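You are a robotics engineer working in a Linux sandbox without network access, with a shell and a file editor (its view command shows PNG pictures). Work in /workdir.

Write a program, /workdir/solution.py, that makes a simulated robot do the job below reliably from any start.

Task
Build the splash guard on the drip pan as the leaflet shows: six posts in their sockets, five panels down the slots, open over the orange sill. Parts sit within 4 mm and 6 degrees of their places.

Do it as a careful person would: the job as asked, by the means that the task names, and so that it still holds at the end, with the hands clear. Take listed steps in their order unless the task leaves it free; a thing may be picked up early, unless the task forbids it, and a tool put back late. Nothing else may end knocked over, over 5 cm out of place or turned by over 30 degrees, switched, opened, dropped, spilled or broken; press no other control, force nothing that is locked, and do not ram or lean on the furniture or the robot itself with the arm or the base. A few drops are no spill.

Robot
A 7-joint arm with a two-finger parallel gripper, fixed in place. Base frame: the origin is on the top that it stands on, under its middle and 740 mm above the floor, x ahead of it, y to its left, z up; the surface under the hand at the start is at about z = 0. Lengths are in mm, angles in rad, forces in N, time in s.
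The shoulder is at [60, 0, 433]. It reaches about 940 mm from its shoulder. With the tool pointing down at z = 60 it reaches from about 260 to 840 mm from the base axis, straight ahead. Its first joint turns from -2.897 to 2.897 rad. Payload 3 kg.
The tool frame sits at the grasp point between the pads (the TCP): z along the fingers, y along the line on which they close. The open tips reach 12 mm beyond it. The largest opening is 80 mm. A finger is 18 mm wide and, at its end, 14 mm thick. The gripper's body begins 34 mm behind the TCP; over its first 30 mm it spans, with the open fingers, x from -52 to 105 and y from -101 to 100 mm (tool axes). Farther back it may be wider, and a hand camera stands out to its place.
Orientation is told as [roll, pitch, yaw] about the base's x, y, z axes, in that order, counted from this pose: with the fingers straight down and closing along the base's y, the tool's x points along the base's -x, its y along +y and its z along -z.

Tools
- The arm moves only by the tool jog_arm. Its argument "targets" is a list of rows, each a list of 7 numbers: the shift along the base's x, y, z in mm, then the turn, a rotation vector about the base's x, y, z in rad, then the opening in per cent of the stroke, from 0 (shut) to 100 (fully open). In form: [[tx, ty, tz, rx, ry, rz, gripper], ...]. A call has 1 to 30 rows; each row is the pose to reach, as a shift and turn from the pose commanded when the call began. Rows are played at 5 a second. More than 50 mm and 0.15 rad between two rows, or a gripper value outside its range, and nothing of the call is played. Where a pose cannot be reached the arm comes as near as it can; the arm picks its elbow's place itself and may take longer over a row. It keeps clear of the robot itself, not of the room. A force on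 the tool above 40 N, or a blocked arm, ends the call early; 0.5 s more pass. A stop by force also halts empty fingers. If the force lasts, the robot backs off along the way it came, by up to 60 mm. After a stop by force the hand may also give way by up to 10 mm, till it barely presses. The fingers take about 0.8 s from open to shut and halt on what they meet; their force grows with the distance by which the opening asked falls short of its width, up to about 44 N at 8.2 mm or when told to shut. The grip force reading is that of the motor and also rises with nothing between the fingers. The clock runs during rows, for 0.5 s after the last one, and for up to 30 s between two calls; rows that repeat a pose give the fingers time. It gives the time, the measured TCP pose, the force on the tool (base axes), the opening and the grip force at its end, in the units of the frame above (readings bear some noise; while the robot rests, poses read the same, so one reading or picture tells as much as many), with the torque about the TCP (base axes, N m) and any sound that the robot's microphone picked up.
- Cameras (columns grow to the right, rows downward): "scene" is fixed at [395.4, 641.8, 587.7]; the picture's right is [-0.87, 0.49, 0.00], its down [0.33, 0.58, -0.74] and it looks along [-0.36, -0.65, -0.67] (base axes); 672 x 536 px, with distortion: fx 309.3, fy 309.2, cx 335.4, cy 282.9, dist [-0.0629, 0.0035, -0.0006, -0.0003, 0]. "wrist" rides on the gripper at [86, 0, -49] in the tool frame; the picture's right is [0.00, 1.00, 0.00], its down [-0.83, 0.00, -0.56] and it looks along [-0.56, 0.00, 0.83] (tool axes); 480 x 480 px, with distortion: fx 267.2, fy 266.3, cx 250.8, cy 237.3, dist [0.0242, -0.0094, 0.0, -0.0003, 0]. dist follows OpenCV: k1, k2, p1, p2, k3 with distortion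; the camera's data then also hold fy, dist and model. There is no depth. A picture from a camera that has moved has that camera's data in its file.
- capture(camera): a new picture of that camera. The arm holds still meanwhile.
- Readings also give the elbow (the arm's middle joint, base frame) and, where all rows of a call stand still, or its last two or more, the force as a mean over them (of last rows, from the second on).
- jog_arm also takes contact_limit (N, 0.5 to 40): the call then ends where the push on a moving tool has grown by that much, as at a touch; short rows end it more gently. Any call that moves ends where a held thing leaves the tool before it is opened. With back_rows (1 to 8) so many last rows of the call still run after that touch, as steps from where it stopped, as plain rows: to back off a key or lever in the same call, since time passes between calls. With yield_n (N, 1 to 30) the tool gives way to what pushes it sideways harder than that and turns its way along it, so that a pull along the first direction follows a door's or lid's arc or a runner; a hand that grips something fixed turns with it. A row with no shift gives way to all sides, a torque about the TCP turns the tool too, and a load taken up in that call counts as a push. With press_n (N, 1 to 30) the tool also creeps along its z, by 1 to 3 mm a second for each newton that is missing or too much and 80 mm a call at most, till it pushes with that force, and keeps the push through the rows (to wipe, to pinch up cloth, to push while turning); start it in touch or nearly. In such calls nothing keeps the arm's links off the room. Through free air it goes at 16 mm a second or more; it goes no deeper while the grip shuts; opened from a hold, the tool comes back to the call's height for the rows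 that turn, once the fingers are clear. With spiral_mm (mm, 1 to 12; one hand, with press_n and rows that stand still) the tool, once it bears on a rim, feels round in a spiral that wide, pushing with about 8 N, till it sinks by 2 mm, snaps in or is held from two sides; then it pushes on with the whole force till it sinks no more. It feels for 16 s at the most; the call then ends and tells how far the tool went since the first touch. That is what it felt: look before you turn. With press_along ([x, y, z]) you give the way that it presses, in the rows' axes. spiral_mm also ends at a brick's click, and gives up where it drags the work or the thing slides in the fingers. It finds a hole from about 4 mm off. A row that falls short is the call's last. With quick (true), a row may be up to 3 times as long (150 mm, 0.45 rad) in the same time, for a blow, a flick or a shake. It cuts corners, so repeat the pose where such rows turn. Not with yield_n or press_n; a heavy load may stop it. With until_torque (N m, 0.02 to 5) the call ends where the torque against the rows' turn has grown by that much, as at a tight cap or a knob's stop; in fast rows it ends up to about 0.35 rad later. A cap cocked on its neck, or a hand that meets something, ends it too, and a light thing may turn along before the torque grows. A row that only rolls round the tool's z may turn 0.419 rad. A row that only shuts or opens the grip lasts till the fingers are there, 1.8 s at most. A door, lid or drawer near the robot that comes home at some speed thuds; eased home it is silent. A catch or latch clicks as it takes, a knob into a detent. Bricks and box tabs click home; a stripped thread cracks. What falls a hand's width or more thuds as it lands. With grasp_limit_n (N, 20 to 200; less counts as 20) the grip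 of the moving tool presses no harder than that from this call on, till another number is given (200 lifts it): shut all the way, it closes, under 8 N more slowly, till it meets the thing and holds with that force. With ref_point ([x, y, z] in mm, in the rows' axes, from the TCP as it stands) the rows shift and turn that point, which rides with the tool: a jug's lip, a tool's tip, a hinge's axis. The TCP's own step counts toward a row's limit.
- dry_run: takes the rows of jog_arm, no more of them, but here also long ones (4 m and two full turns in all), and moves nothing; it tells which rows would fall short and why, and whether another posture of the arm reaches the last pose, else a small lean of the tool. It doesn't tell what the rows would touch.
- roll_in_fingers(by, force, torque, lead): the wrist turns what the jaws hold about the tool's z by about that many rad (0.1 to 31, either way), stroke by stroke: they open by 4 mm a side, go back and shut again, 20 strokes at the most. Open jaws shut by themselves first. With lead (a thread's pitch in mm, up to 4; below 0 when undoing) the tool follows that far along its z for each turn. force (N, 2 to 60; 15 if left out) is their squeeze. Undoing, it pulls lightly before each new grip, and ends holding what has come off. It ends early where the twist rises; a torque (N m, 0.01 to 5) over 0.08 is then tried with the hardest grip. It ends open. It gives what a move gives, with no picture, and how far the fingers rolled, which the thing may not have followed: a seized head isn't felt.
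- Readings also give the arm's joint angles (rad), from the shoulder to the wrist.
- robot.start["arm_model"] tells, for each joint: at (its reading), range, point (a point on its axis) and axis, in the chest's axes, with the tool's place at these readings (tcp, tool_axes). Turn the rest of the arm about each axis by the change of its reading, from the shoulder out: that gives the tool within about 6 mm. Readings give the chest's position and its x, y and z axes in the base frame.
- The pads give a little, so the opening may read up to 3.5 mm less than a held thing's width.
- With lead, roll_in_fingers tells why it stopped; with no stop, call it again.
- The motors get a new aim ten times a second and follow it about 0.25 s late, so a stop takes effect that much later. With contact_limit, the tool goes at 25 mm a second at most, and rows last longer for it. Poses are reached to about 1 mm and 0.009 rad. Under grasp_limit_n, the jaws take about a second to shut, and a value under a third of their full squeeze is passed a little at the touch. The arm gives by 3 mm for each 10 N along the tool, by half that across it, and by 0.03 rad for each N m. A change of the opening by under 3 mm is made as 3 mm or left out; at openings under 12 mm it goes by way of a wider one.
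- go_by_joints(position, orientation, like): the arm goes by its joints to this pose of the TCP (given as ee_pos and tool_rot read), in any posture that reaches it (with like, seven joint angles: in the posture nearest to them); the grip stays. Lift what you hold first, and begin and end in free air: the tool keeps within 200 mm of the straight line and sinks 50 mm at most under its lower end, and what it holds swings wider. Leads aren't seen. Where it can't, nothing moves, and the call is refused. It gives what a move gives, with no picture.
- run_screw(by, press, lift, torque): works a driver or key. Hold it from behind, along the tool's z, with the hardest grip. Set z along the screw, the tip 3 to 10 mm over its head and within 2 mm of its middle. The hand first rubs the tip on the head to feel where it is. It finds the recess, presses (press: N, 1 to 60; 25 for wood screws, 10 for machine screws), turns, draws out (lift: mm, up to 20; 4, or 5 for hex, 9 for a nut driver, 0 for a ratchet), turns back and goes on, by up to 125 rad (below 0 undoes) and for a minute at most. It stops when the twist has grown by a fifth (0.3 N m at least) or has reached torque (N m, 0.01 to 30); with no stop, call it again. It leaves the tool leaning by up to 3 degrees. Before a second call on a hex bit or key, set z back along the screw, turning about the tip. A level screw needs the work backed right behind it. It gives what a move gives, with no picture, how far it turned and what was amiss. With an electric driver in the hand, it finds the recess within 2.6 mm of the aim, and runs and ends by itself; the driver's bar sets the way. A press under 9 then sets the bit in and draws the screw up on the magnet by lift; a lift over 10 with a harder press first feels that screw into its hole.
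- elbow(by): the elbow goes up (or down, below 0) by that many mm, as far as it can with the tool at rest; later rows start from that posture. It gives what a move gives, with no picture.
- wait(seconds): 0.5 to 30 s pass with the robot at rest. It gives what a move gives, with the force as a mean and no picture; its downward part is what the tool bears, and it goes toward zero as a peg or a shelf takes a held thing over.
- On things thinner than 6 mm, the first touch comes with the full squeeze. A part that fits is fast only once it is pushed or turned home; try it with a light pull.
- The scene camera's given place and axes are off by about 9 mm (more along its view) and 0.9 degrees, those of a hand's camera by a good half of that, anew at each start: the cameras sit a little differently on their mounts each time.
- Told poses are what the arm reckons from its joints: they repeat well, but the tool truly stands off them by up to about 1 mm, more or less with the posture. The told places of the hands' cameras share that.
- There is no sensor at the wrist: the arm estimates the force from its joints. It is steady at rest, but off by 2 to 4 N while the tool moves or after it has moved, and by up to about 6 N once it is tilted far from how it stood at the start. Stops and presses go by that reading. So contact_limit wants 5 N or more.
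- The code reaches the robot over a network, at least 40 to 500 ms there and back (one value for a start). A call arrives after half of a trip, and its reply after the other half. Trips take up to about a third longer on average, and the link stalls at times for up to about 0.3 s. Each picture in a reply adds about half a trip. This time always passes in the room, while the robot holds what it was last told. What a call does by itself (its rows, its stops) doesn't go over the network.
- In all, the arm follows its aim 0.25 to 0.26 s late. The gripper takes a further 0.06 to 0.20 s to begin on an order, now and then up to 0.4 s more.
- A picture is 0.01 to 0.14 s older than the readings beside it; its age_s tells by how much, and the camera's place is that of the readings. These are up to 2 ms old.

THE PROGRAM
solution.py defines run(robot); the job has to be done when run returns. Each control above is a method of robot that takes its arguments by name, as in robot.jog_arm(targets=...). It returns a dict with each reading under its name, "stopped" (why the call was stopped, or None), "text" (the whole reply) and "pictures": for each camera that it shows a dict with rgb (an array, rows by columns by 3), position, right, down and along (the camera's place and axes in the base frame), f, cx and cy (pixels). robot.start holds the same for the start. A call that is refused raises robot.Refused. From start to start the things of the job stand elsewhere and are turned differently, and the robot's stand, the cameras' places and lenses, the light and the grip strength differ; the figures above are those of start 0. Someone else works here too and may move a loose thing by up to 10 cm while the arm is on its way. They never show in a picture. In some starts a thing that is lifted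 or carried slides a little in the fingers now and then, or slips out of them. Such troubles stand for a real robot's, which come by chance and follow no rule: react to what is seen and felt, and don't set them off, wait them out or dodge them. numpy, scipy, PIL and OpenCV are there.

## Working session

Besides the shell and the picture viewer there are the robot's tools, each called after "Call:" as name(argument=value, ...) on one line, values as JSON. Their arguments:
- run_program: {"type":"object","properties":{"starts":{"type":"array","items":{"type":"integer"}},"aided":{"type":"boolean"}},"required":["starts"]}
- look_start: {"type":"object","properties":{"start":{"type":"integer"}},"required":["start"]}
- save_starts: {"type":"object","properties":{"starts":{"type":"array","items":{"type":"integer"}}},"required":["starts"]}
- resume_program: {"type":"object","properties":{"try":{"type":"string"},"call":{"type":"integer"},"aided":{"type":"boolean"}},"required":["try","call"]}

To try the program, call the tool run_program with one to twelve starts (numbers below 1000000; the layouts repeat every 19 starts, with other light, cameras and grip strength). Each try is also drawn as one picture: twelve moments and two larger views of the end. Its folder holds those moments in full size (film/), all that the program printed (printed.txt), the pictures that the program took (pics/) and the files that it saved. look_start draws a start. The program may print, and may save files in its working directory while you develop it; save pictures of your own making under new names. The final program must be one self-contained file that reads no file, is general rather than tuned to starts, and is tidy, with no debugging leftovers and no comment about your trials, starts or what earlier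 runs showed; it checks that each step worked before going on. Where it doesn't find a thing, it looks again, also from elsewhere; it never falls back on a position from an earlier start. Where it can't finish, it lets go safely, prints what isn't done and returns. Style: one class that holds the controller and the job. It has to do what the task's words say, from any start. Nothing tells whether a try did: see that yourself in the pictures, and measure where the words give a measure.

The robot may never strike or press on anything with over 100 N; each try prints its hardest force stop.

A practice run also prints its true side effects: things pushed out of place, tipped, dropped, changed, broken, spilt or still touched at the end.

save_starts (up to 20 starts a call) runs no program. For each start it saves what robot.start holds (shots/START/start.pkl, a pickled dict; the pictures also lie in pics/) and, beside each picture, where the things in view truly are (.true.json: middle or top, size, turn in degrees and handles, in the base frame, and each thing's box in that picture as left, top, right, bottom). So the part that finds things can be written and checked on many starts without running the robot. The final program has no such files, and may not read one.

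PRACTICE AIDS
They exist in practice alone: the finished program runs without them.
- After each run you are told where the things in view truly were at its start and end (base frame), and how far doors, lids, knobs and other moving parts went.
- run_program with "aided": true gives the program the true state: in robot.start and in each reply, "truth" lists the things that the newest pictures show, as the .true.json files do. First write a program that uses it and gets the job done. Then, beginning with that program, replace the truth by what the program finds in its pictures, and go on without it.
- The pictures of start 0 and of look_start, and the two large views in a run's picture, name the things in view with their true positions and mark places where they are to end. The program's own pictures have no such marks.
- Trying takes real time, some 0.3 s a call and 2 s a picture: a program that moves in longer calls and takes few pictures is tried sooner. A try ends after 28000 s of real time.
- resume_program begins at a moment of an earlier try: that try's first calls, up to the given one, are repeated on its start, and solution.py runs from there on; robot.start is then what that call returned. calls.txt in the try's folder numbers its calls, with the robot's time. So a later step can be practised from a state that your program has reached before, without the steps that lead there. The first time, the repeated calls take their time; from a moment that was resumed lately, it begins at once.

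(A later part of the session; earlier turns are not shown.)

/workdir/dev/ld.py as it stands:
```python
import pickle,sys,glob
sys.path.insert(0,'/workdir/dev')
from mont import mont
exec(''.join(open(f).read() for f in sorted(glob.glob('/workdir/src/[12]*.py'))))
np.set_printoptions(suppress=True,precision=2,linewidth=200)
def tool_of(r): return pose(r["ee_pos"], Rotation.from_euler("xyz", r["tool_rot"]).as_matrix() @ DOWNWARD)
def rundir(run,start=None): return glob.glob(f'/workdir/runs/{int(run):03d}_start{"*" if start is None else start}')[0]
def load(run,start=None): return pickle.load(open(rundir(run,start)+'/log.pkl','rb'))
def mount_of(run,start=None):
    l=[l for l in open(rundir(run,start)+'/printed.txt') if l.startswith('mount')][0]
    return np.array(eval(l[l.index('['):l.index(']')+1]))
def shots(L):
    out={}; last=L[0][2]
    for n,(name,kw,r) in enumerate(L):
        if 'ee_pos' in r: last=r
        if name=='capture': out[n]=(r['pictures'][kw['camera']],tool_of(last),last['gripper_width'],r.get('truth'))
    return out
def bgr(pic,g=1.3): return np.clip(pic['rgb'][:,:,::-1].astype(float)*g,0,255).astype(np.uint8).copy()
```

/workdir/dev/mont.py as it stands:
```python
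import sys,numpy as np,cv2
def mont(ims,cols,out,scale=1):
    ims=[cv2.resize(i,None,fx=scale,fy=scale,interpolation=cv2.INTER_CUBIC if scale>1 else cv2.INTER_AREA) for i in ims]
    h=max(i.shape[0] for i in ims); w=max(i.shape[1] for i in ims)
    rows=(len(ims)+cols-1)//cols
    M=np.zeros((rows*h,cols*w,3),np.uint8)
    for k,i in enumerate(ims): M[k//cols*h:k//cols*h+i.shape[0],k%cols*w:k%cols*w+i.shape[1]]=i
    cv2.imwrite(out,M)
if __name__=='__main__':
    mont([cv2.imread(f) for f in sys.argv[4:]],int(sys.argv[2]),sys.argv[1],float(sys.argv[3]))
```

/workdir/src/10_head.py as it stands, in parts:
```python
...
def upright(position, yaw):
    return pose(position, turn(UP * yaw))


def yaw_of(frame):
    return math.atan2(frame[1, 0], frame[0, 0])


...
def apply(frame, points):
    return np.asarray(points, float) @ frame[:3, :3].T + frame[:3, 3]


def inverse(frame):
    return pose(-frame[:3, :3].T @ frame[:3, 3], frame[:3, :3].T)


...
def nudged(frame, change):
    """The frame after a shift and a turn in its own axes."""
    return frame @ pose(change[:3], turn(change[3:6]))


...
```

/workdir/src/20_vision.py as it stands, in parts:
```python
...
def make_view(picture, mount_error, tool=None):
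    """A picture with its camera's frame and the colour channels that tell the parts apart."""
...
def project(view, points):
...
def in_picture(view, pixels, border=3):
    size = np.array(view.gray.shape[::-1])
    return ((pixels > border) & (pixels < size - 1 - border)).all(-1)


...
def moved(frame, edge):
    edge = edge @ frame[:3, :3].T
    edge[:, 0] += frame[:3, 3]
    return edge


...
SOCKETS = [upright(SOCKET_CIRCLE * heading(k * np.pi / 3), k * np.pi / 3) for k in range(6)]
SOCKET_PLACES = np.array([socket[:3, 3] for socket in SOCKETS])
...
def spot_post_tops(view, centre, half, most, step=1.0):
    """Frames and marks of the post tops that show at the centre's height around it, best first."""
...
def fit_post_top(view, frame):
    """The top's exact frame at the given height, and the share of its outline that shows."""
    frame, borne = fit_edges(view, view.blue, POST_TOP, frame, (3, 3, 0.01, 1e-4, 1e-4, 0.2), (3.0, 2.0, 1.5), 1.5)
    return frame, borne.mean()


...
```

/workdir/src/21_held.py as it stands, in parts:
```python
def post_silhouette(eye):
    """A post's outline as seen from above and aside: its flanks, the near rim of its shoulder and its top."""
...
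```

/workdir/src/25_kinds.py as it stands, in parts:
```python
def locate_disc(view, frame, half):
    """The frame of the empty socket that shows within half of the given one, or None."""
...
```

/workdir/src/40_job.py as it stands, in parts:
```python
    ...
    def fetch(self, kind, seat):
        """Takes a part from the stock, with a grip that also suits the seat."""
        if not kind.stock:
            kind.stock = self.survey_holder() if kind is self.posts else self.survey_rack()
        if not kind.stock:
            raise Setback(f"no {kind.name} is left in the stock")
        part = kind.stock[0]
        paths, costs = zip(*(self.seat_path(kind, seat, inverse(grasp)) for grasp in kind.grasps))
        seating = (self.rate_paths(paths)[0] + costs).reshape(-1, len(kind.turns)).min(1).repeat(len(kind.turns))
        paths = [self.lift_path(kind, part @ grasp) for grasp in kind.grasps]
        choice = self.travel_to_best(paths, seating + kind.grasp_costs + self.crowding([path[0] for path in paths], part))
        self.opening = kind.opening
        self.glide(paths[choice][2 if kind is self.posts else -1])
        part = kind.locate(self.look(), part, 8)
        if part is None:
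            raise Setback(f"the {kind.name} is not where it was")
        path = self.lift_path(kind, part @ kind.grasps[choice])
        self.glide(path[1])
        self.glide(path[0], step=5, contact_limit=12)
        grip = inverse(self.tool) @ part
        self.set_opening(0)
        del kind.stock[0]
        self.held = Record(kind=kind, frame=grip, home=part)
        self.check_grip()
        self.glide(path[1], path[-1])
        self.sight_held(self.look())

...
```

```bash
cd /workdir; p(){ grep -v -e '^  #' -e '^\s*$' runs/$1/printed.txt | cut -c1-170; }; p 009_start11 | tail -62; echo; p 009_start14 | tail -22; echo; p 009_start2 | tail -22
```

```text
sight_corners@98 3:[-0.1, 0.2] 4:[-0.7, 0.1]
locate_post@98 [0.0, 0.0, 0.0] [0.0, 0.0, 0.2]
install@98 == post 4 r=591
locate_post@102 [-0.7, -0.7, -0.0] [-0.0, -0.0, 0.3]
fit_held_post@107 top [0.8, 0.8, -0.2] low [0.3, -0.0, -0.3] share 0.62 tilt 12 x 3
fit_held_post@111 top [-1.7, 0.1, 0.3] low [-3.0, 0.3, 0.0] share 0.48 tilt 12 x 4
sight_corners@111 0:[1.0, -1.3] 1:[0.8, -1.9] 5:[1.4, -1.7]
lower@113 short 2.8 F [0.8, -0.9, 1.6] stop
sight_corners@116 0:[-0.2, 0.6] 1:[0.1, -0.4] 5:[0.1, -0.2]
locate_post@116 [0.1, -0.1, 0.0] [0.0, 0.0, 0.3]
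install@116 == post 0 r=359
locate_post@120 [0.9, 1.1, -0.0] [0.0, 0.0, -0.4]
fit_held_post@125 top [-6.6, 0.0, 2.2] low [-0.2, 0.7, 0.6] share 0.68 tilt -12 x -3
fit_held_post@130 top [6.3, 1.0, -1.6] low [-0.4, 0.0, 0.1] share 0.56 tilt -16 x -9
sight_corners@130 0:[1.3, 3.6] 1:[1.3, 2.1] 4:[-0.8, 1.9] 5:[0.4, 1.0]
lower@132 short 1.6 F [1.2, -1.4, 6.4] free
sight_corners@135 0:[0.6, 0.8] 4:[-0.7, 0.4] 5:[-0.4, 0.7]
locate_post@135 [0.0, 0.0, -0.0] [-0.0, 0.0, 0.5]
install@135 == post 5 r=485
survey_rack@137 [[302.7, 97.0], [302.7, 49.0], [302.7, 1.1], [302.7, -46.8], [302.8, -94.9]]
locate_panel@141 [0.5, -0.8, 0.0] [0.0, -0.0, 0.1]
fit_held_panel@146 top [0.0, 0.0, 0.0] low [0.0, 0.0, 0.0] share 1.00 tilt -0 x 0
fit_held_panel@150 top [0.0, 0.0, 0.0] low [0.0, 0.0, 0.0] share 1.00 tilt -0 x 0
sight_corners@150 2:[0.5, -1.5] 3:[-0.0, -2.0] 4:[-0.0, -3.1]
lower@152 short 2.3 F [1.8, -0.3, 0.8] stop
sight_corners@155 2:[0.4, 1.0] 3:[0.4, 0.4] 4:[-0.1, -0.8]
locate_panel@155 [1.2, -0.0, -0.0] [-0.0, -0.0, -0.3]
install@155 == panel 2 r=550
locate_panel@159 [1.3, -0.6, 0.0] [0.0, -0.0, 0.2]
fit_held_panel@164 top [0.0, 0.0, 0.0] low [0.0, 0.0, 0.0] share 1.00 tilt 0 x 0
fit_held_panel@169 top [0.0, 0.0, 0.0] low [0.0, 0.0, 0.0] share 1.00 tilt 0 x 0
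sight_corners@169 3:[0.2, 0.9] 4:[-0.6, 0.3] 5:[-0.6, -0.0]
lower@171 short 2.4 F [1.0, -2.5, 5.4] free
sight_corners@174 3:[-0.3, 1.2] 4:[0.1, 1.2] 5:[0.2, 0.7]
locate_panel@174 [0.5, -0.2, -0.0] [-0.0, -0.0, -0.3]
install@174 == panel 3 r=593
locate_panel@178 [1.2, -0.8, -0.0] [0.0, 0.0, 0.0]
fit_held_panel@183 top [0.0, 0.0, 0.0] low [0.0, 0.0, 0.0] share 1.00 tilt 0 x -0
fit_held_panel@187 top [0.0, 0.0, 0.0] low [0.0, 0.0, 0.0] share 1.00 tilt 0 x -0
sight_corners@187 1:[0.5, -1.0] 2:[-0.5, -0.5] 3:[-1.6, -1.2]
lower@189 short 2.1 F [1.2, -0.2, 0.9] stop
sight_corners@192 1:[0.7, 0.1] 2:[0.4, -0.4]
locate_panel@192 [1.2, -0.0, 0.0] [-0.0, -0.0, -0.3]
install@192 == panel 1 r=439
locate_panel@196 [-1.0, 0.2, 0.0] [-0.0, 0.0, 0.0]
fit_held_panel@201 top [0.0, 0.0, 0.0] low [0.0, 0.0, 0.0] share 1.00 tilt -0 x 0
fit_held_panel@206 top [0.0, 0.0, 0.0] low [0.0, 0.0, 0.0] share 1.00 tilt -0 x 0
sight_corners@206 3:[-1.5, 1.1] 4:[-2.5, 2.5] 5:[-2.7, 1.5]
lower@208 short 2.3 F [0.6, -2.1, 6.4] free
sight_corners@211 3:[0.3, -1.4] 4:[-0.1, -0.5] 5:[-0.2, 0.2]
locate_panel@211 [-0.2, 0.1, 0.0] [0.0, 0.0, -0.3]
install@211 == panel 4 r=536
locate_panel@215 [-1.0, 0.0, 0.0] [-0.0, 0.0, -0.0]
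fit_held_panel@220 top [0.0, 0.0, 0.0] low [0.0, 0.0, 0.0] share 1.00 tilt 0 x -18
fit_held_panel@224 top [0.0, 0.0, 0.0] low [0.0, 0.0, 0.0] share 1.00 tilt 0 x -18
sight_corners@224 0:[2.9, -2.4] 1:[2.9, -2.0] 2:[3.2, -2.3]
lower@226 short 2.3 F [0.5, -0.4, 2.1] stop
sight_corners@229 0:[0.3, 0.2] 1:[-0.2, -0.3] 2:[0.4, 0.2]
locate_panel@229 [1.2, 0.0, 0.0] [-0.0, -0.0, -0.4]
install@229 == panel 0 r=361
view_pan@231 [0.3, -1.0, 0.0] [0.0, 0.0, 0.2]
cpu 20

Setback: no posture of the arm gets there
REFUSED go_by_joints it found no way there; nothing moved
REFUSED go_by_joints it found no way there; nothing moved
REFUSED go_by_joints it found no way there; nothing moved
REFUSED go_by_joints it found no way there; nothing moved
Setback: no posture of the arm gets there
REFUSED go_by_joints it found no way there; nothing moved
REFUSED go_by_joints it found no way there; nothing moved
REFUSED go_by_joints it found no way there; nothing moved
REFUSED go_by_joints it found no way there; nothing moved
Setback: no posture of the arm gets there
REFUSED go_by_joints it found no way there; nothing moved
REFUSED go_by_joints it found no way there; nothing moved
REFUSED go_by_joints it found no way there; nothing moved
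REFUSED go_by_joints it found no way there; nothing moved
Setback: no posture of the arm gets there
REFUSED go_by_joints it found no way there; nothing moved
REFUSED go_by_joints it found no way there; nothing moved
REFUSED go_by_joints it found no way there; nothing moved
REFUSED go_by_joints it found no way there; nothing moved
Setback: no posture of the arm gets there
cpu 15

sight_corners@84 2:[0.9, -1.5] 3:[-0.1, -0.7]
lower@86 short 3.5 F [1.6, -0.4, 1.6] stop
sight_corners@89 2:[0.7, -1.2] 3:[0.3, -0.1]
locate_post@89 [0.0, 0.1, 0.0] [-0.0, -0.0, 0.3]
install@89 == post 3 r=372
locate_post@93 [2.3, -1.7, 0.0] [0.0, -0.0, -0.4]
fit_held_post@98 top [2.4, 1.1, -1.3] low [2.3, 0.6, -1.4] share 0.93 tilt 42 x 8
REFUSED go_by_joints it found no way there; nothing moved
Setback: no posture of the arm gets there
view_pan@105 [0.4, -0.2, 0.0] [0.0, 0.0, 0.2]
REFUSED go_by_joints it found no way there; nothing moved
Setback: no posture of the arm gets there
view_pan@110 [0.2, -0.1, 0.0] [0.0, 0.0, -0.1]
REFUSED go_by_joints it found no way there; nothing moved
Setback: no posture of the arm gets there
view_pan@115 [0.0, -0.2, 0.0] [0.0, 0.0, -0.1]
REFUSED go_by_joints it found no way there; nothing moved
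Setback: no posture of the arm gets there
view_pan@120 [-0.1, 0.0, 0.0] [0.0, 0.0, -0.1]
REFUSED go_by_joints it found no way there; nothing moved
Setback: no posture of the arm gets there
cpu 12
```

```bash
cd /workdir && grep mount runs/009_*/printed.txt; cat > dev/ba.py <<'E'
# python3 dev/ba.py run start : bundle fit of the mount on all post tops (in holder) + discs before first insertion; pan truth along the run
exec(open('/workdir/dev/ld.py').read())
run,s=int(sys.argv[1]),int(sys.argv[2])
L=load(run,s); S=shots(L); me=mount_of(run,s)
l=[l for l in open(rundir(run,s)+'/printed.txt') if l.startswith('mount')][0]
w=l[l.index(']')+1:].replace('[','').replace(']','').split(); pan=upright([float(x) for x in w[:3]],np.radians(float(w[3])))
tr=lambda T,k:[t for t in T or [] if k in t['name']]
P=[np.r_[t['middle'][:2],111] for n in list(S)[:7] for t in tr(S[n][3],'post')]; P=[np.array(p) for p in {tuple(p) for p in P}]
print('pan truth',sorted({(tuple(t['middle']),t['turned']) if 'turned' in t else tuple(t['middle']) for n in S for t in tr(S[n][3],'pan')if 'panel' not in t['name']}), 'mine',pan[:3,3])
obs=[]; dobs=[]; first_insert=[n for n,x in enumerate(L) if x[1].get('contact_limit')==8][0]
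for n,(pic,tool,w,T) in S.items():
    if pic['rgb'].shape[1]!=480: continue
    v=make_view(pic,me,tool)
    for j,p in enumerate(P):
        if not in_picture(v,project(v,p),25) or np.linalg.norm(v.frame[:3,3]-p)>330: continue
        sp=spot_post_tops(v,p,6,1)
        if sp and sp[0][1]>0.7:
            f,sh=fit_post_top(v,sp[0][0])
            if sh>0.7: obs.append((v,j,project(v,f[:3,3]),n))
    if n<first_insert:
        for k in range(6):
            f=locate_disc(v,pan@SOCKETS[k],6)
            if f is not None: dobs.append((v,k,project(v,f[:3,3]),n))
def res(x):
    out=[]
    for v,j,px,n in obs:
        v.frame=nudged(v.told,x[:6]); out.append(project(v,np.r_[P[j][:2]+x[6+2*j:8+2*j],111])-px)
    pn=upright(pan[:3,3]+x[18:21],yaw_of(pan)+x[21])
    for v,k,px,n in dobs:
        v.frame=nudged(v.told,x[:6]); out.append(project(v,apply(pn,SOCKET_PLACES[k]*(1+x[22]/135)))-px)
    return np.r_[np.concatenate(out),x*1e-3]
r=least_squares(res,np.r_[me,np.zeros(18)],loss='soft_l1',f_scale=.5); x=r.x
print(len(obs),len(dobs),'mount',x[:3],x[3:6]*1e3,'was',me[:3],me[3:]*1e3,'\n  rimz',(32+x[20]).round(2),'radius',(135+x[22]).round(2),'rms',r.fun.std().round(2),'posts',x[6:18])
E
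python3 -c "
exec(open('dev/ld.py').read()); L=load(9,11); print(L[0][2]['truth'][0])"; for s in 11 14 2; do python3 dev/ba.py 9 $s; done; grep -v '^\s*$' runs/009_start14/printed.txt | grep -n -m1 -B9 -A3 'Setback' | cut -c1-200;  grep -v '^\s*$' runs/009_start2/printed.txt | grep -n -m1 -B7 -A3 'Setback' | cut -c1-200
```

```text
runs/009_start11/printed.txt:mount [2.3352, -5.4457, 12.8861, -0.0035, -0.0048, 0.0028] [529.06  84.23  32.  ] 164.63535999153547
runs/009_start14/printed.txt:mount [-3.7223, -0.5395, 3.9852, -0.0022, -0.0021, 0.0059] [383.22  72.74  32.  ] -114.3631618309388
runs/009_start2/printed.txt:mount [1.9688, 3.8474, -7.4715, -0.0095, -0.0075, 0.0022] [360.16 -56.57  32.  ] -118.92158677557866
{'name': 'hexagonal drip pan', 'centre': [529.0, 83.0, 27.0], 'size': [302.0, 264.0, 38.0], 'yaw': -135.0, 'tilt': 0, 'foot_top_z': [8.0, 46.0]}
182-  #130 capture {'camera': 'wrist'}
183-locate_panel@130 [1.2, -0.0, 0.0] [-0.0, -0.0, 0.3]
184-  #131 jog t=235.6 p=[309.4, -265.7, 108.7] F=[-0.4, 0.1, 1.6] w=25.7 q=[-2.16, 0.82, 1.01, 2.61, -1.55, 0.66, -0.57] 
185-  #132 jog t=238.2 p=[309.9, -265.4, 78.9] F=[0.5, -0.1, 1.4] w=25.7 q=[-2.08, 0.89, 0.91, 2.56, -1.65, 0.66, -0.51] 
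186-  #133 jog t=239.8 p=[309.9, -265.5, 78.8] F=[0.6, -0.2, 1.4] w=3.1 q=[-2.08, 0.89, 0.91, 2.56, -1.66, 0.66, -0.51] 
187-  #134 jog t=241.9 p=[309.4, -265.1, 206.7] F=[-0.4, -1.9, 0.0] w=3.1 q=[-2.54, 0.67, 1.49, 2.74, -1.17, 0.74, -0.81] 
188-  #135 capture {'camera': 'wrist'}
189-fit_held_panel@135 top [0.0, 0.0, 0.0] low [0.0, 0.0, 0.0] share 1.00 tilt -0 x 0
190-REFUSED go_by_joints it found no way there; nothing moved
191:Setback: no posture of the arm gets there
192-  #136 jog t=244.9 p=[309.4, -265.2, 206.8] F=[-0.4, -1.9, 0.0] w=3.1 q=[-2.54, 0.67, 1.49, 2.74, -1.17, 0.74, -0.81] 
193-  #137 capture {'camera': 'scene'}
194-  #138 go_ t=247.9 p=[313.6, 15.8, 217.6] F=[1.3, -2.4, -0.4] w=3.1 q=[-2.02, 0.61, 1.86, 2.93, -0.82, 0.94, -1.43] dq=0.05 
133-  #96 jog t=146.1 p=[613.9, 238.4, 98.9] F=[-1.1, 0.6, 0.5] w=23.8 q=[0.55, 0.86, 0.03, 1.7, -0.84, 1.05, -0.64] 
134-  #97 jog t=148.1 p=[614.6, 238.7, 227.3] F=[-1.1, 0.4, 0.2] w=23.8 q=[0.53, 0.6, 0.06, 1.8, -0.78, 1.18, -0.76] 
135-  #98 capture {'camera': 'wrist'}
136-fit_held_post@98 top [2.4, 1.1, -1.3] low [2.3, 0.6, -1.4] share 0.93 tilt 42 x 8
137-  #99 go_ t=151.7 p=[382.8, 440.8, 310.1] F=[-0.3, 1.2, -0.2] w=23.8 q=[-0.04, 0.55, 1.18, 2.02, -0.82, 1.28, -0.32] dq=0.02 
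138-  #100 go_ t=154.2 p=[169.5, 389.2, 415.3] F=[0.8, 0.9, -1.0] w=23.8 q=[-0.55, 0.62, 2.12, 2.37, -0.74, 1.51, 0.04] dq=0.02 
139-REFUSED go_by_joints it found no way there; nothing moved
140:Setback: no posture of the arm gets there
141-  #101 jog t=155.4 p=[169.6, 389.4, 415.2] F=[0.8, 0.9, -0.9] w=23.8 q=[-0.55, 0.62, 2.12, 2.37, -0.74, 1.51, 0.04] 
142-  #102 capture {'camera': 'scene'}
143-  #103 go_ t=158.8 p=[252.1, 201.6, 256.2] F=[0.5, 0.0, 0.2] w=23.8 q=[-0.74, 0.01, 1.6, 2.58, -0.08, 1.31, 0.67] dq=0.01 Traceback (most recent call last):
  File "/workdir/dev/ba.py", line 8, in <module>
    P=[np.r_[t['middle'][:2],111] for n in list(S)[:7] for t in tr(S[n][3],'post')]; P=[np.array(p) for p in {tuple(p) for p in P}]
             ~^^^^^^^^^^
KeyError: 'middle'
Traceback (most recent call last):
  File "/workdir/dev/ba.py", line 8, in <module>
    P=[np.r_[t['middle'][:2],111] for n in list(S)[:7] for t in tr(S[n][3],'post')]; P=[np.array(p) for p in {tuple(p) for p in P}]
             ~^^^^^^^^^^
KeyError: 'middle'
Traceback (most recent call last):
  File "/workdir/dev/ba.py", line 8, in <module>
    P=[np.r_[t['middle'][:2],111] for n in list(S)[:7] for t in tr(S[n][3],'post')]; P=[np.array(p) for p in {tuple(p) for p in P}]
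             ~^^^^^^^^^^
KeyError: 'middle'
```

```bash
cd /workdir && sed -i "s/\['middle'\]/['centre']/g; s/'turned'/'yaw'/g" dev/ba.py; for s in 11 14 2; do python3 dev/ba.py 9 $s; done;  grep -v '^\s*$' runs/009_start14/printed.txt | sed -n 194,206p | cut -c1-200; grep -E ' go_ ' runs/009_start11/printed.txt | sed 's/F=.*q=\[/q=[/' | cut -c1-130 | tail -22
```

```text
pan truth [((529.0, 83.0, 27.0), -135.0), ((529.0, 84.0, 27.0), -135.0)] mine [529.06  84.23  32.  ]
32 32 mount [ 0.79 -4.18 13.1 ] [-0.18  1.76 -2.29] was [ 2.34 -5.45 12.89] [-3.5 -4.8  2.8] 
  rimz 31.96 radius 135.05 rms 0.28 posts [-0.03  1.07 -0.55  0.9  -0.32  1.01  0.28  1.59  0.17  1.3   0.04  1.54]
pan truth [((384.0, 73.0, 27.0), -54.0)] mine [383.22  72.74  32.  ]
31 41 mount [-4.33 -0.27  3.96] [-1.35 -0.31  4.78] was [-3.72 -0.54  3.99] [-2.2 -2.1  5.9] 
  rimz 32.04 radius 135.04 rms 0.2 posts [-1.23  0.57 -0.33  0.99 -0.64  0.94 -1.28  0.27 -0.42  1.09 -1.14  0.43]
pan truth [((361.0, -56.0, 27.0), -59.0)] mine [360.16 -56.57  32.  ]
35 34 mount [ 2.67  4.74 -7.75] [-9.88 -8.21 -3.48] was [ 1.97  3.85 -7.47] [-9.5 -7.5  2.2] 
  rimz 34.28 radius 134.27 rms 0.88 posts [-2.59 -1.41 -1.49  1.04 -1.74 -0.43 -0.42  0.78 -0.88  0.53 -2.26  0.67]
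  #138 go_ t=247.9 p=[313.6, 15.8, 217.6] F=[1.3, -2.4, -0.4] w=3.1 q=[-2.02, 0.61, 1.86, 2.93, -0.82, 0.94, -1.43] dq=0.05 
  #139 go_ t=249.9 p=[308.1, -56.5, 207.7] F=[1.8, -0.7, 0.3] w=3.1 q=[-1.64, 0.09, 1.6, 2.77, -0.51, 1.07, -2.08] dq=0.11 
REFUSED go_by_joints it found no way there; nothing moved
REFUSED go_by_joints it found no way there; nothing moved
REFUSED go_by_joints it found no way there; nothing moved
REFUSED go_by_joints it found no way there; nothing moved
Setback: no posture of the arm gets there
  #140 jog t=253.0 p=[307.9, -56.5, 207.5] F=[1.7, -0.7, 0.3] w=3.1 q=[-1.64, 0.09, 1.6, 2.77, -0.51, 1.07, -2.08] 
  #141 capture {'camera': 'scene'}
REFUSED go_by_joints it found no way there; nothing moved
REFUSED go_by_joints it found no way there; nothing moved
REFUSED go_by_joints it found no way there; nothing moved
REFUSED go_by_joints it found no way there; nothing moved
  #79 go_ t=105.1 p=[737.5, 302.5, 282.0] q=[0.78, 0.83, -0.51, 1.3, 0.41, 1.11, 0.22] dq=0.01 
  #81 go_ t=107.9 p=[772.0, 271.3, 227.2] q=[0.36, 0.92, -0.0, 1.19, 0.0, 1.03, -0.06] dq=0.00 
  #90 go_ t=119.8 p=[625.3, 177.5, 223.2] q=[0.53, 0.44, -0.23, 2.05, 0.16, 0.67, 0.46] dq=0.04 
  #99 go_ t=134.0 p=[755.5, 381.2, 227.4] q=[0.53, 0.95, -0.01, 1.17, -0.18, 0.88, -2.24] dq=0.05 
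  #108 go_ t=147.8 p=[403.6, 117.6, 222.7] q=[0.55, -0.03, -0.25, 2.72, 0.19, 0.64, 0.4] dq=0.03 
  #117 go_ t=161.2 p=[818.1, 317.4, 226.4] q=[0.43, 1.06, -0.04, 0.98, -0.06, 0.9, 0.46] dq=0.01 
  #126 go_ t=172.8 p=[678.2, 280.8, 259.3] q=[1.04, 0.68, -0.63, 1.75, 0.03, 0.77, 1.17] dq=0.02 
  #127 go_ t=174.7 p=[490.8, 229.2, 222.8] q=[1.56, 0.42, -0.97, 2.37, 0.13, 0.64, 1.81] dq=0.02 
  #136 go_ t=192.3 p=[327.8, -138.7, 269.4] q=[1.71, 0.9, -1.95, 2.93, 1.06, 0.99, -3.55] dq=0.02 
  #138 go_ t=196.0 p=[379.2, -195.6, 206.9] q=[1.12, 0.58, -1.46, 2.72, 1.08, 0.66, -2.07] dq=0.05 
  #147 go_ t=207.2 p=[638.4, -25.5, 221.2] q=[0.98, 0.78, -1.08, 2.05, 0.92, 0.9, -1.4] dq=0.03 
  #156 go_ t=222.6 p=[345.2, -161.4, 207.4] q=[1.36, 0.65, -1.59, 2.84, 1.19, 0.72, -2.1] dq=0.04 
  #165 go_ t=233.8 p=[554.9, -57.5, 221.6] q=[1.11, 0.6, -1.18, 2.35, 0.93, 0.74, -2.04] dq=0.02 
  #166 go_ t=235.7 p=[680.5, 124.1, 221.4] q=[0.73, 0.62, -0.57, 1.88, 0.45, 0.78, -1.91] dq=0.05 
  #175 go_ t=251.8 p=[327.6, -135.3, 207.1] q=[1.55, 0.62, -1.68, 2.93, 1.19, 0.67, -2.03] dq=0.01 
  #184 go_ t=263.9 p=[507.7, 12.0, 221.0] q=[1.51, 0.82, -1.4, 2.48, 1.17, 0.92, -0.49] dq=0.01 
  #193 go_ t=280.4 p=[336.0, -117.3, 206.8] q=[1.59, 0.75, -1.63, 2.92, 1.28, 0.78, 1.13] dq=0.00 
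  #202 go_ t=291.2 p=[474.0, -20.6, 226.7] q=[1.52, 0.57, -1.46, 2.6, 1.0, 0.74, 0.85] dq=0.02 
  #203 go_ t=293.1 p=[571.6, 237.1, 221.5] q=[1.26, 0.55, -0.83, 2.14, 0.62, 0.72, 0.3] dq=0.04 
  #212 go_ t=309.0 p=[352.3, -68.0, 206.4] q=[1.79, 0.6, -1.69, 2.94, 1.18, 0.65, 1.36] dq=0.03 
  #221 go_ t=320.3 p=[447.9, 85.3, 220.6] q=[1.86, 0.71, -1.48, 2.64, 1.12, 0.81, 0.76] dq=0.02 
  #230 go_ t=334.5 p=[517.4, 105.2, 323.0] q=[1.9, 0.57, -1.7, 2.42, 0.73, 0.95, 0.75] dq=0.01 
```

```bash
cd /workdir && grep -h fit_held_post runs/009_*/printed.txt | cut -c14-120 | sed 's/share/s/' | paste - - | cut -c1-200; cat > dev/heldpics.py <<'E'
# python3 dev/heldpics.py run start n1 n2 ... : overlays of in-hand fits
exec(open('/workdir/dev/ld.py').read())
run,s=int(sys.argv[1]),int(sys.argv[2]); S=shots(load(run,s)); me=mount_of(run,s)
N={x[1]:x for x in pickle.load(open(rundir(run,s)+'/notes.pkl','rb')) if x[0]=='held'}
ims=[]
for n in map(int,sys.argv[3:]):
    v=make_view(S[n][0],me,S[n][1]); h=N[n][3]
    im=cv2.resize(bgr(S[n][0],1.8),None,fx=2,fy=2,interpolation=cv2.INTER_CUBIC)
    if S[n][2]>10:
        e=moved(v.tool@h,post_silhouette(apply(inverse(v.tool@h),v.frame[:3,3])))
        for p in project(v,e[:,0]): cv2.circle(im,tuple(int(x) for x in np.round(p*2+.5)),1,(0,0,255),-1)
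        im=im[300:,330:670]
    ims.append(im)
mont(ims,5,'/tmp/m.png')
E
python3 dev/heldpics.py 9 11 107 111 125 130 93
```

```text
@21 top [-4.7, 0.5, 4.0] low [-2.4, 0.5, 4.0] s 0.52 tilt 0 x -0	@26 top [4.4, 0.9, -4.0] low [1.3, 0.4, -4.0] s 0.81 tilt -1 x -5
@40 top [0.4, 1.1, 0.2] low [-0.8, 0.6, 0.2] s 0.84 tilt -0 x -0	@45 top [0.0, -0.1, 0.2] low [0.3, -0.2, 0.2] s 0.85 tilt 1 x 0
@60 top [0.3, 0.9, 0.1] low [-0.8, 0.5, 0.1] s 0.80 tilt -0 x -0	@64 top [-0.0, 0.2, 0.4] low [0.1, 0.2, 0.4] s 0.76 tilt 1 x 0
@73 top [0.1, -0.2, -0.0] low [0.3, -0.2, -0.0] s 0.79 tilt 1 x 0	@89 top [0.1, 0.8, -0.0] low [-0.5, 1.0, -0.0] s 0.80 tilt -0 x -0
@93 top [0.2, 0.1, 0.0] low [-0.0, -0.1, 0.0] s 0.77 tilt 0 x -0	@107 top [0.8, 0.8, -0.2] low [0.3, -0.0, -0.3] s 0.62 tilt 12 x 3
@111 top [-1.7, 0.1, 0.3] low [-3.0, 0.3, 0.0] s 0.48 tilt 12 x 4	@125 top [-6.6, 0.0, 2.2] low [-0.2, 0.7, 0.6] s 0.68 tilt -12 x -3
@130 top [6.3, 1.0, -1.6] low [-0.4, 0.0, 0.1] s 0.56 tilt -16 x -9	@21 top [0.8, 0.1, -0.4] low [0.2, -0.4, -0.4] s 0.84 tilt 0 x -0
@26 top [-0.0, -0.1, -0.1] low [0.2, 0.1, -0.1] s 0.78 tilt 0 x 0	@40 top [0.5, -0.1, 0.2] low [0.2, -0.1, 0.2] s 0.86 tilt 0 x -0
@44 top [0.1, 0.2, -0.6] low [-0.4, 0.1, -0.6] s 0.80 tilt 0 x 0	@58 top [-0.2, 0.1, 0.0] low [-0.4, 0.1, 0.1] s 0.88 tilt -12 x -2
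@62 top [0.2, -0.2, -0.4] low [0.1, -0.1, -0.4] s 0.86 tilt -12 x -3	@76 top [0.3, 0.7, -0.1] low [-0.2, 0.9, -0.1] s 0.86 tilt 0 x 0
@80 top [0.2, -0.3, 0.1] low [0.0, -0.2, 0.1] s 0.90 tilt 1 x 1	@94 top [1.1, 0.1, -0.5] low [0.9, -0.2, -0.6] s 0.90 tilt 32 x 7
@98 top [0.1, 0.2, -0.5] low [0.5, -0.2, -0.2] s 0.84 tilt 32 x 8	@112 top [0.9, 1.1, -0.5] low [0.7, 0.4, -0.6] s 0.88 tilt 22 x 5
@116 top [0.1, -0.4, -0.1] low [0.4, -0.4, 0.0] s 0.84 tilt 22 x 6	@21 top [-0.6, 0.6, 1.0] low [-1.2, 0.1, 1.0] s 0.83 tilt -0 x -0
@27 top [-0.1, 0.1, 0.1] low [0.1, 0.4, 0.1] s 0.84 tilt 0 x -1	@41 top [0.7, -0.1, -1.0] low [0.2, -0.5, -1.0] s 0.86 tilt -0 x -0
@46 top [-0.4, 0.0, -0.3] low [-0.5, 0.2, -0.3] s 0.88 tilt 0 x 1	@60 top [1.2, 0.4, -0.9] low [1.1, -0.2, -0.9] s 0.87 tilt 12 x 2
@65 top [0.4, -0.1, -0.5] low [0.3, 0.3, -0.5] s 0.95 tilt 12 x 4	@79 top [0.8, 0.1, -1.2] low [0.1, 0.4, -1.2] s 0.81 tilt 0 x -0
@84 top [0.2, 0.1, 0.1] low [0.3, -0.2, 0.1] s 0.80 tilt 0 x 1	@98 top [2.4, 1.1, -1.3] low [2.3, 0.6, -1.4] s 0.93 tilt 42 x 8
```

View /tmp/m.png

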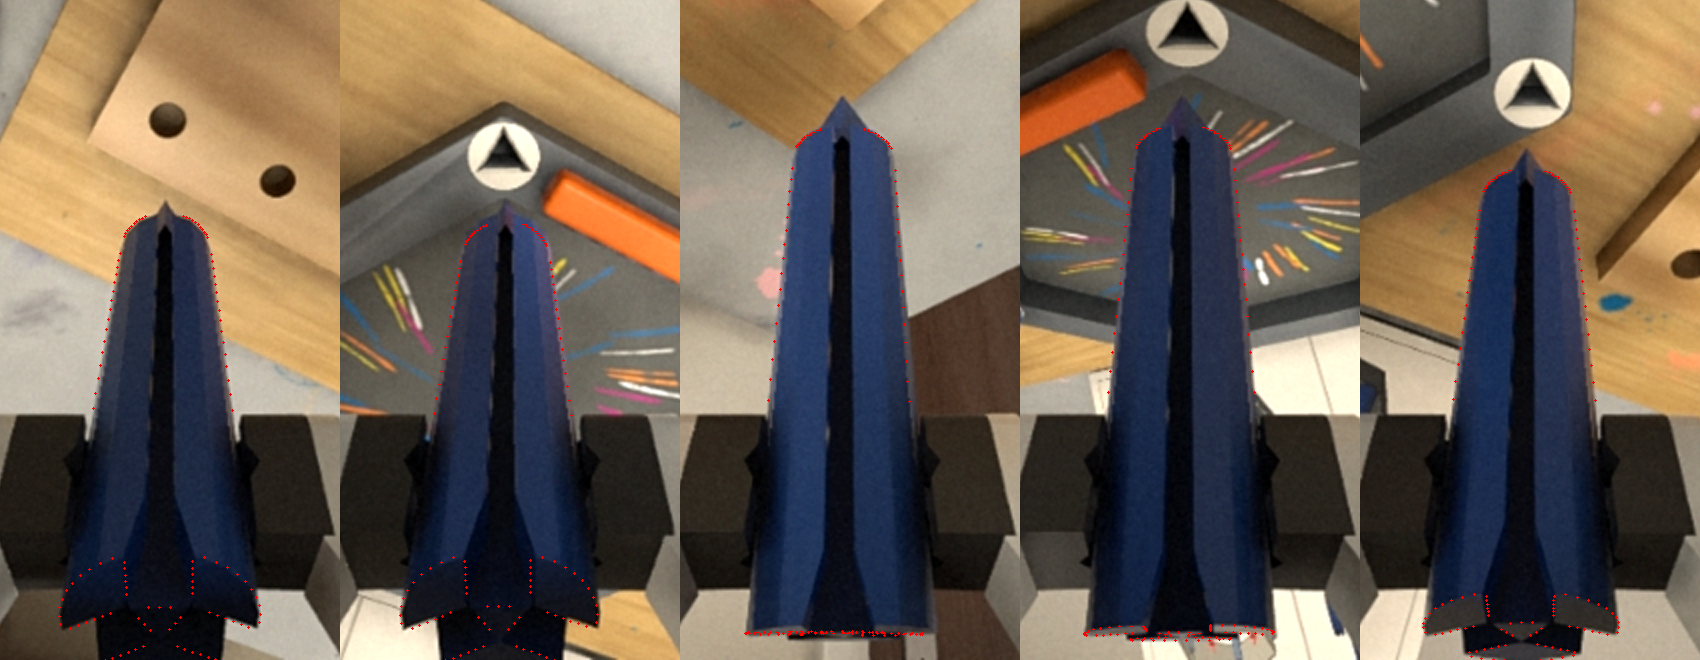

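```bash
cd /workdir && python3 - <<'E'
exec(open('dev/ld.py').read())
S=shots(load(9,11)); T=shots(load(9,14))
mont([bgr(S[n][0],1.2) for n in (146,150,155,224,231)]+[bgr(T[135][0],1.2)],3,'/tmp/m.png',1.1)
E
```

```text
(no output)
```

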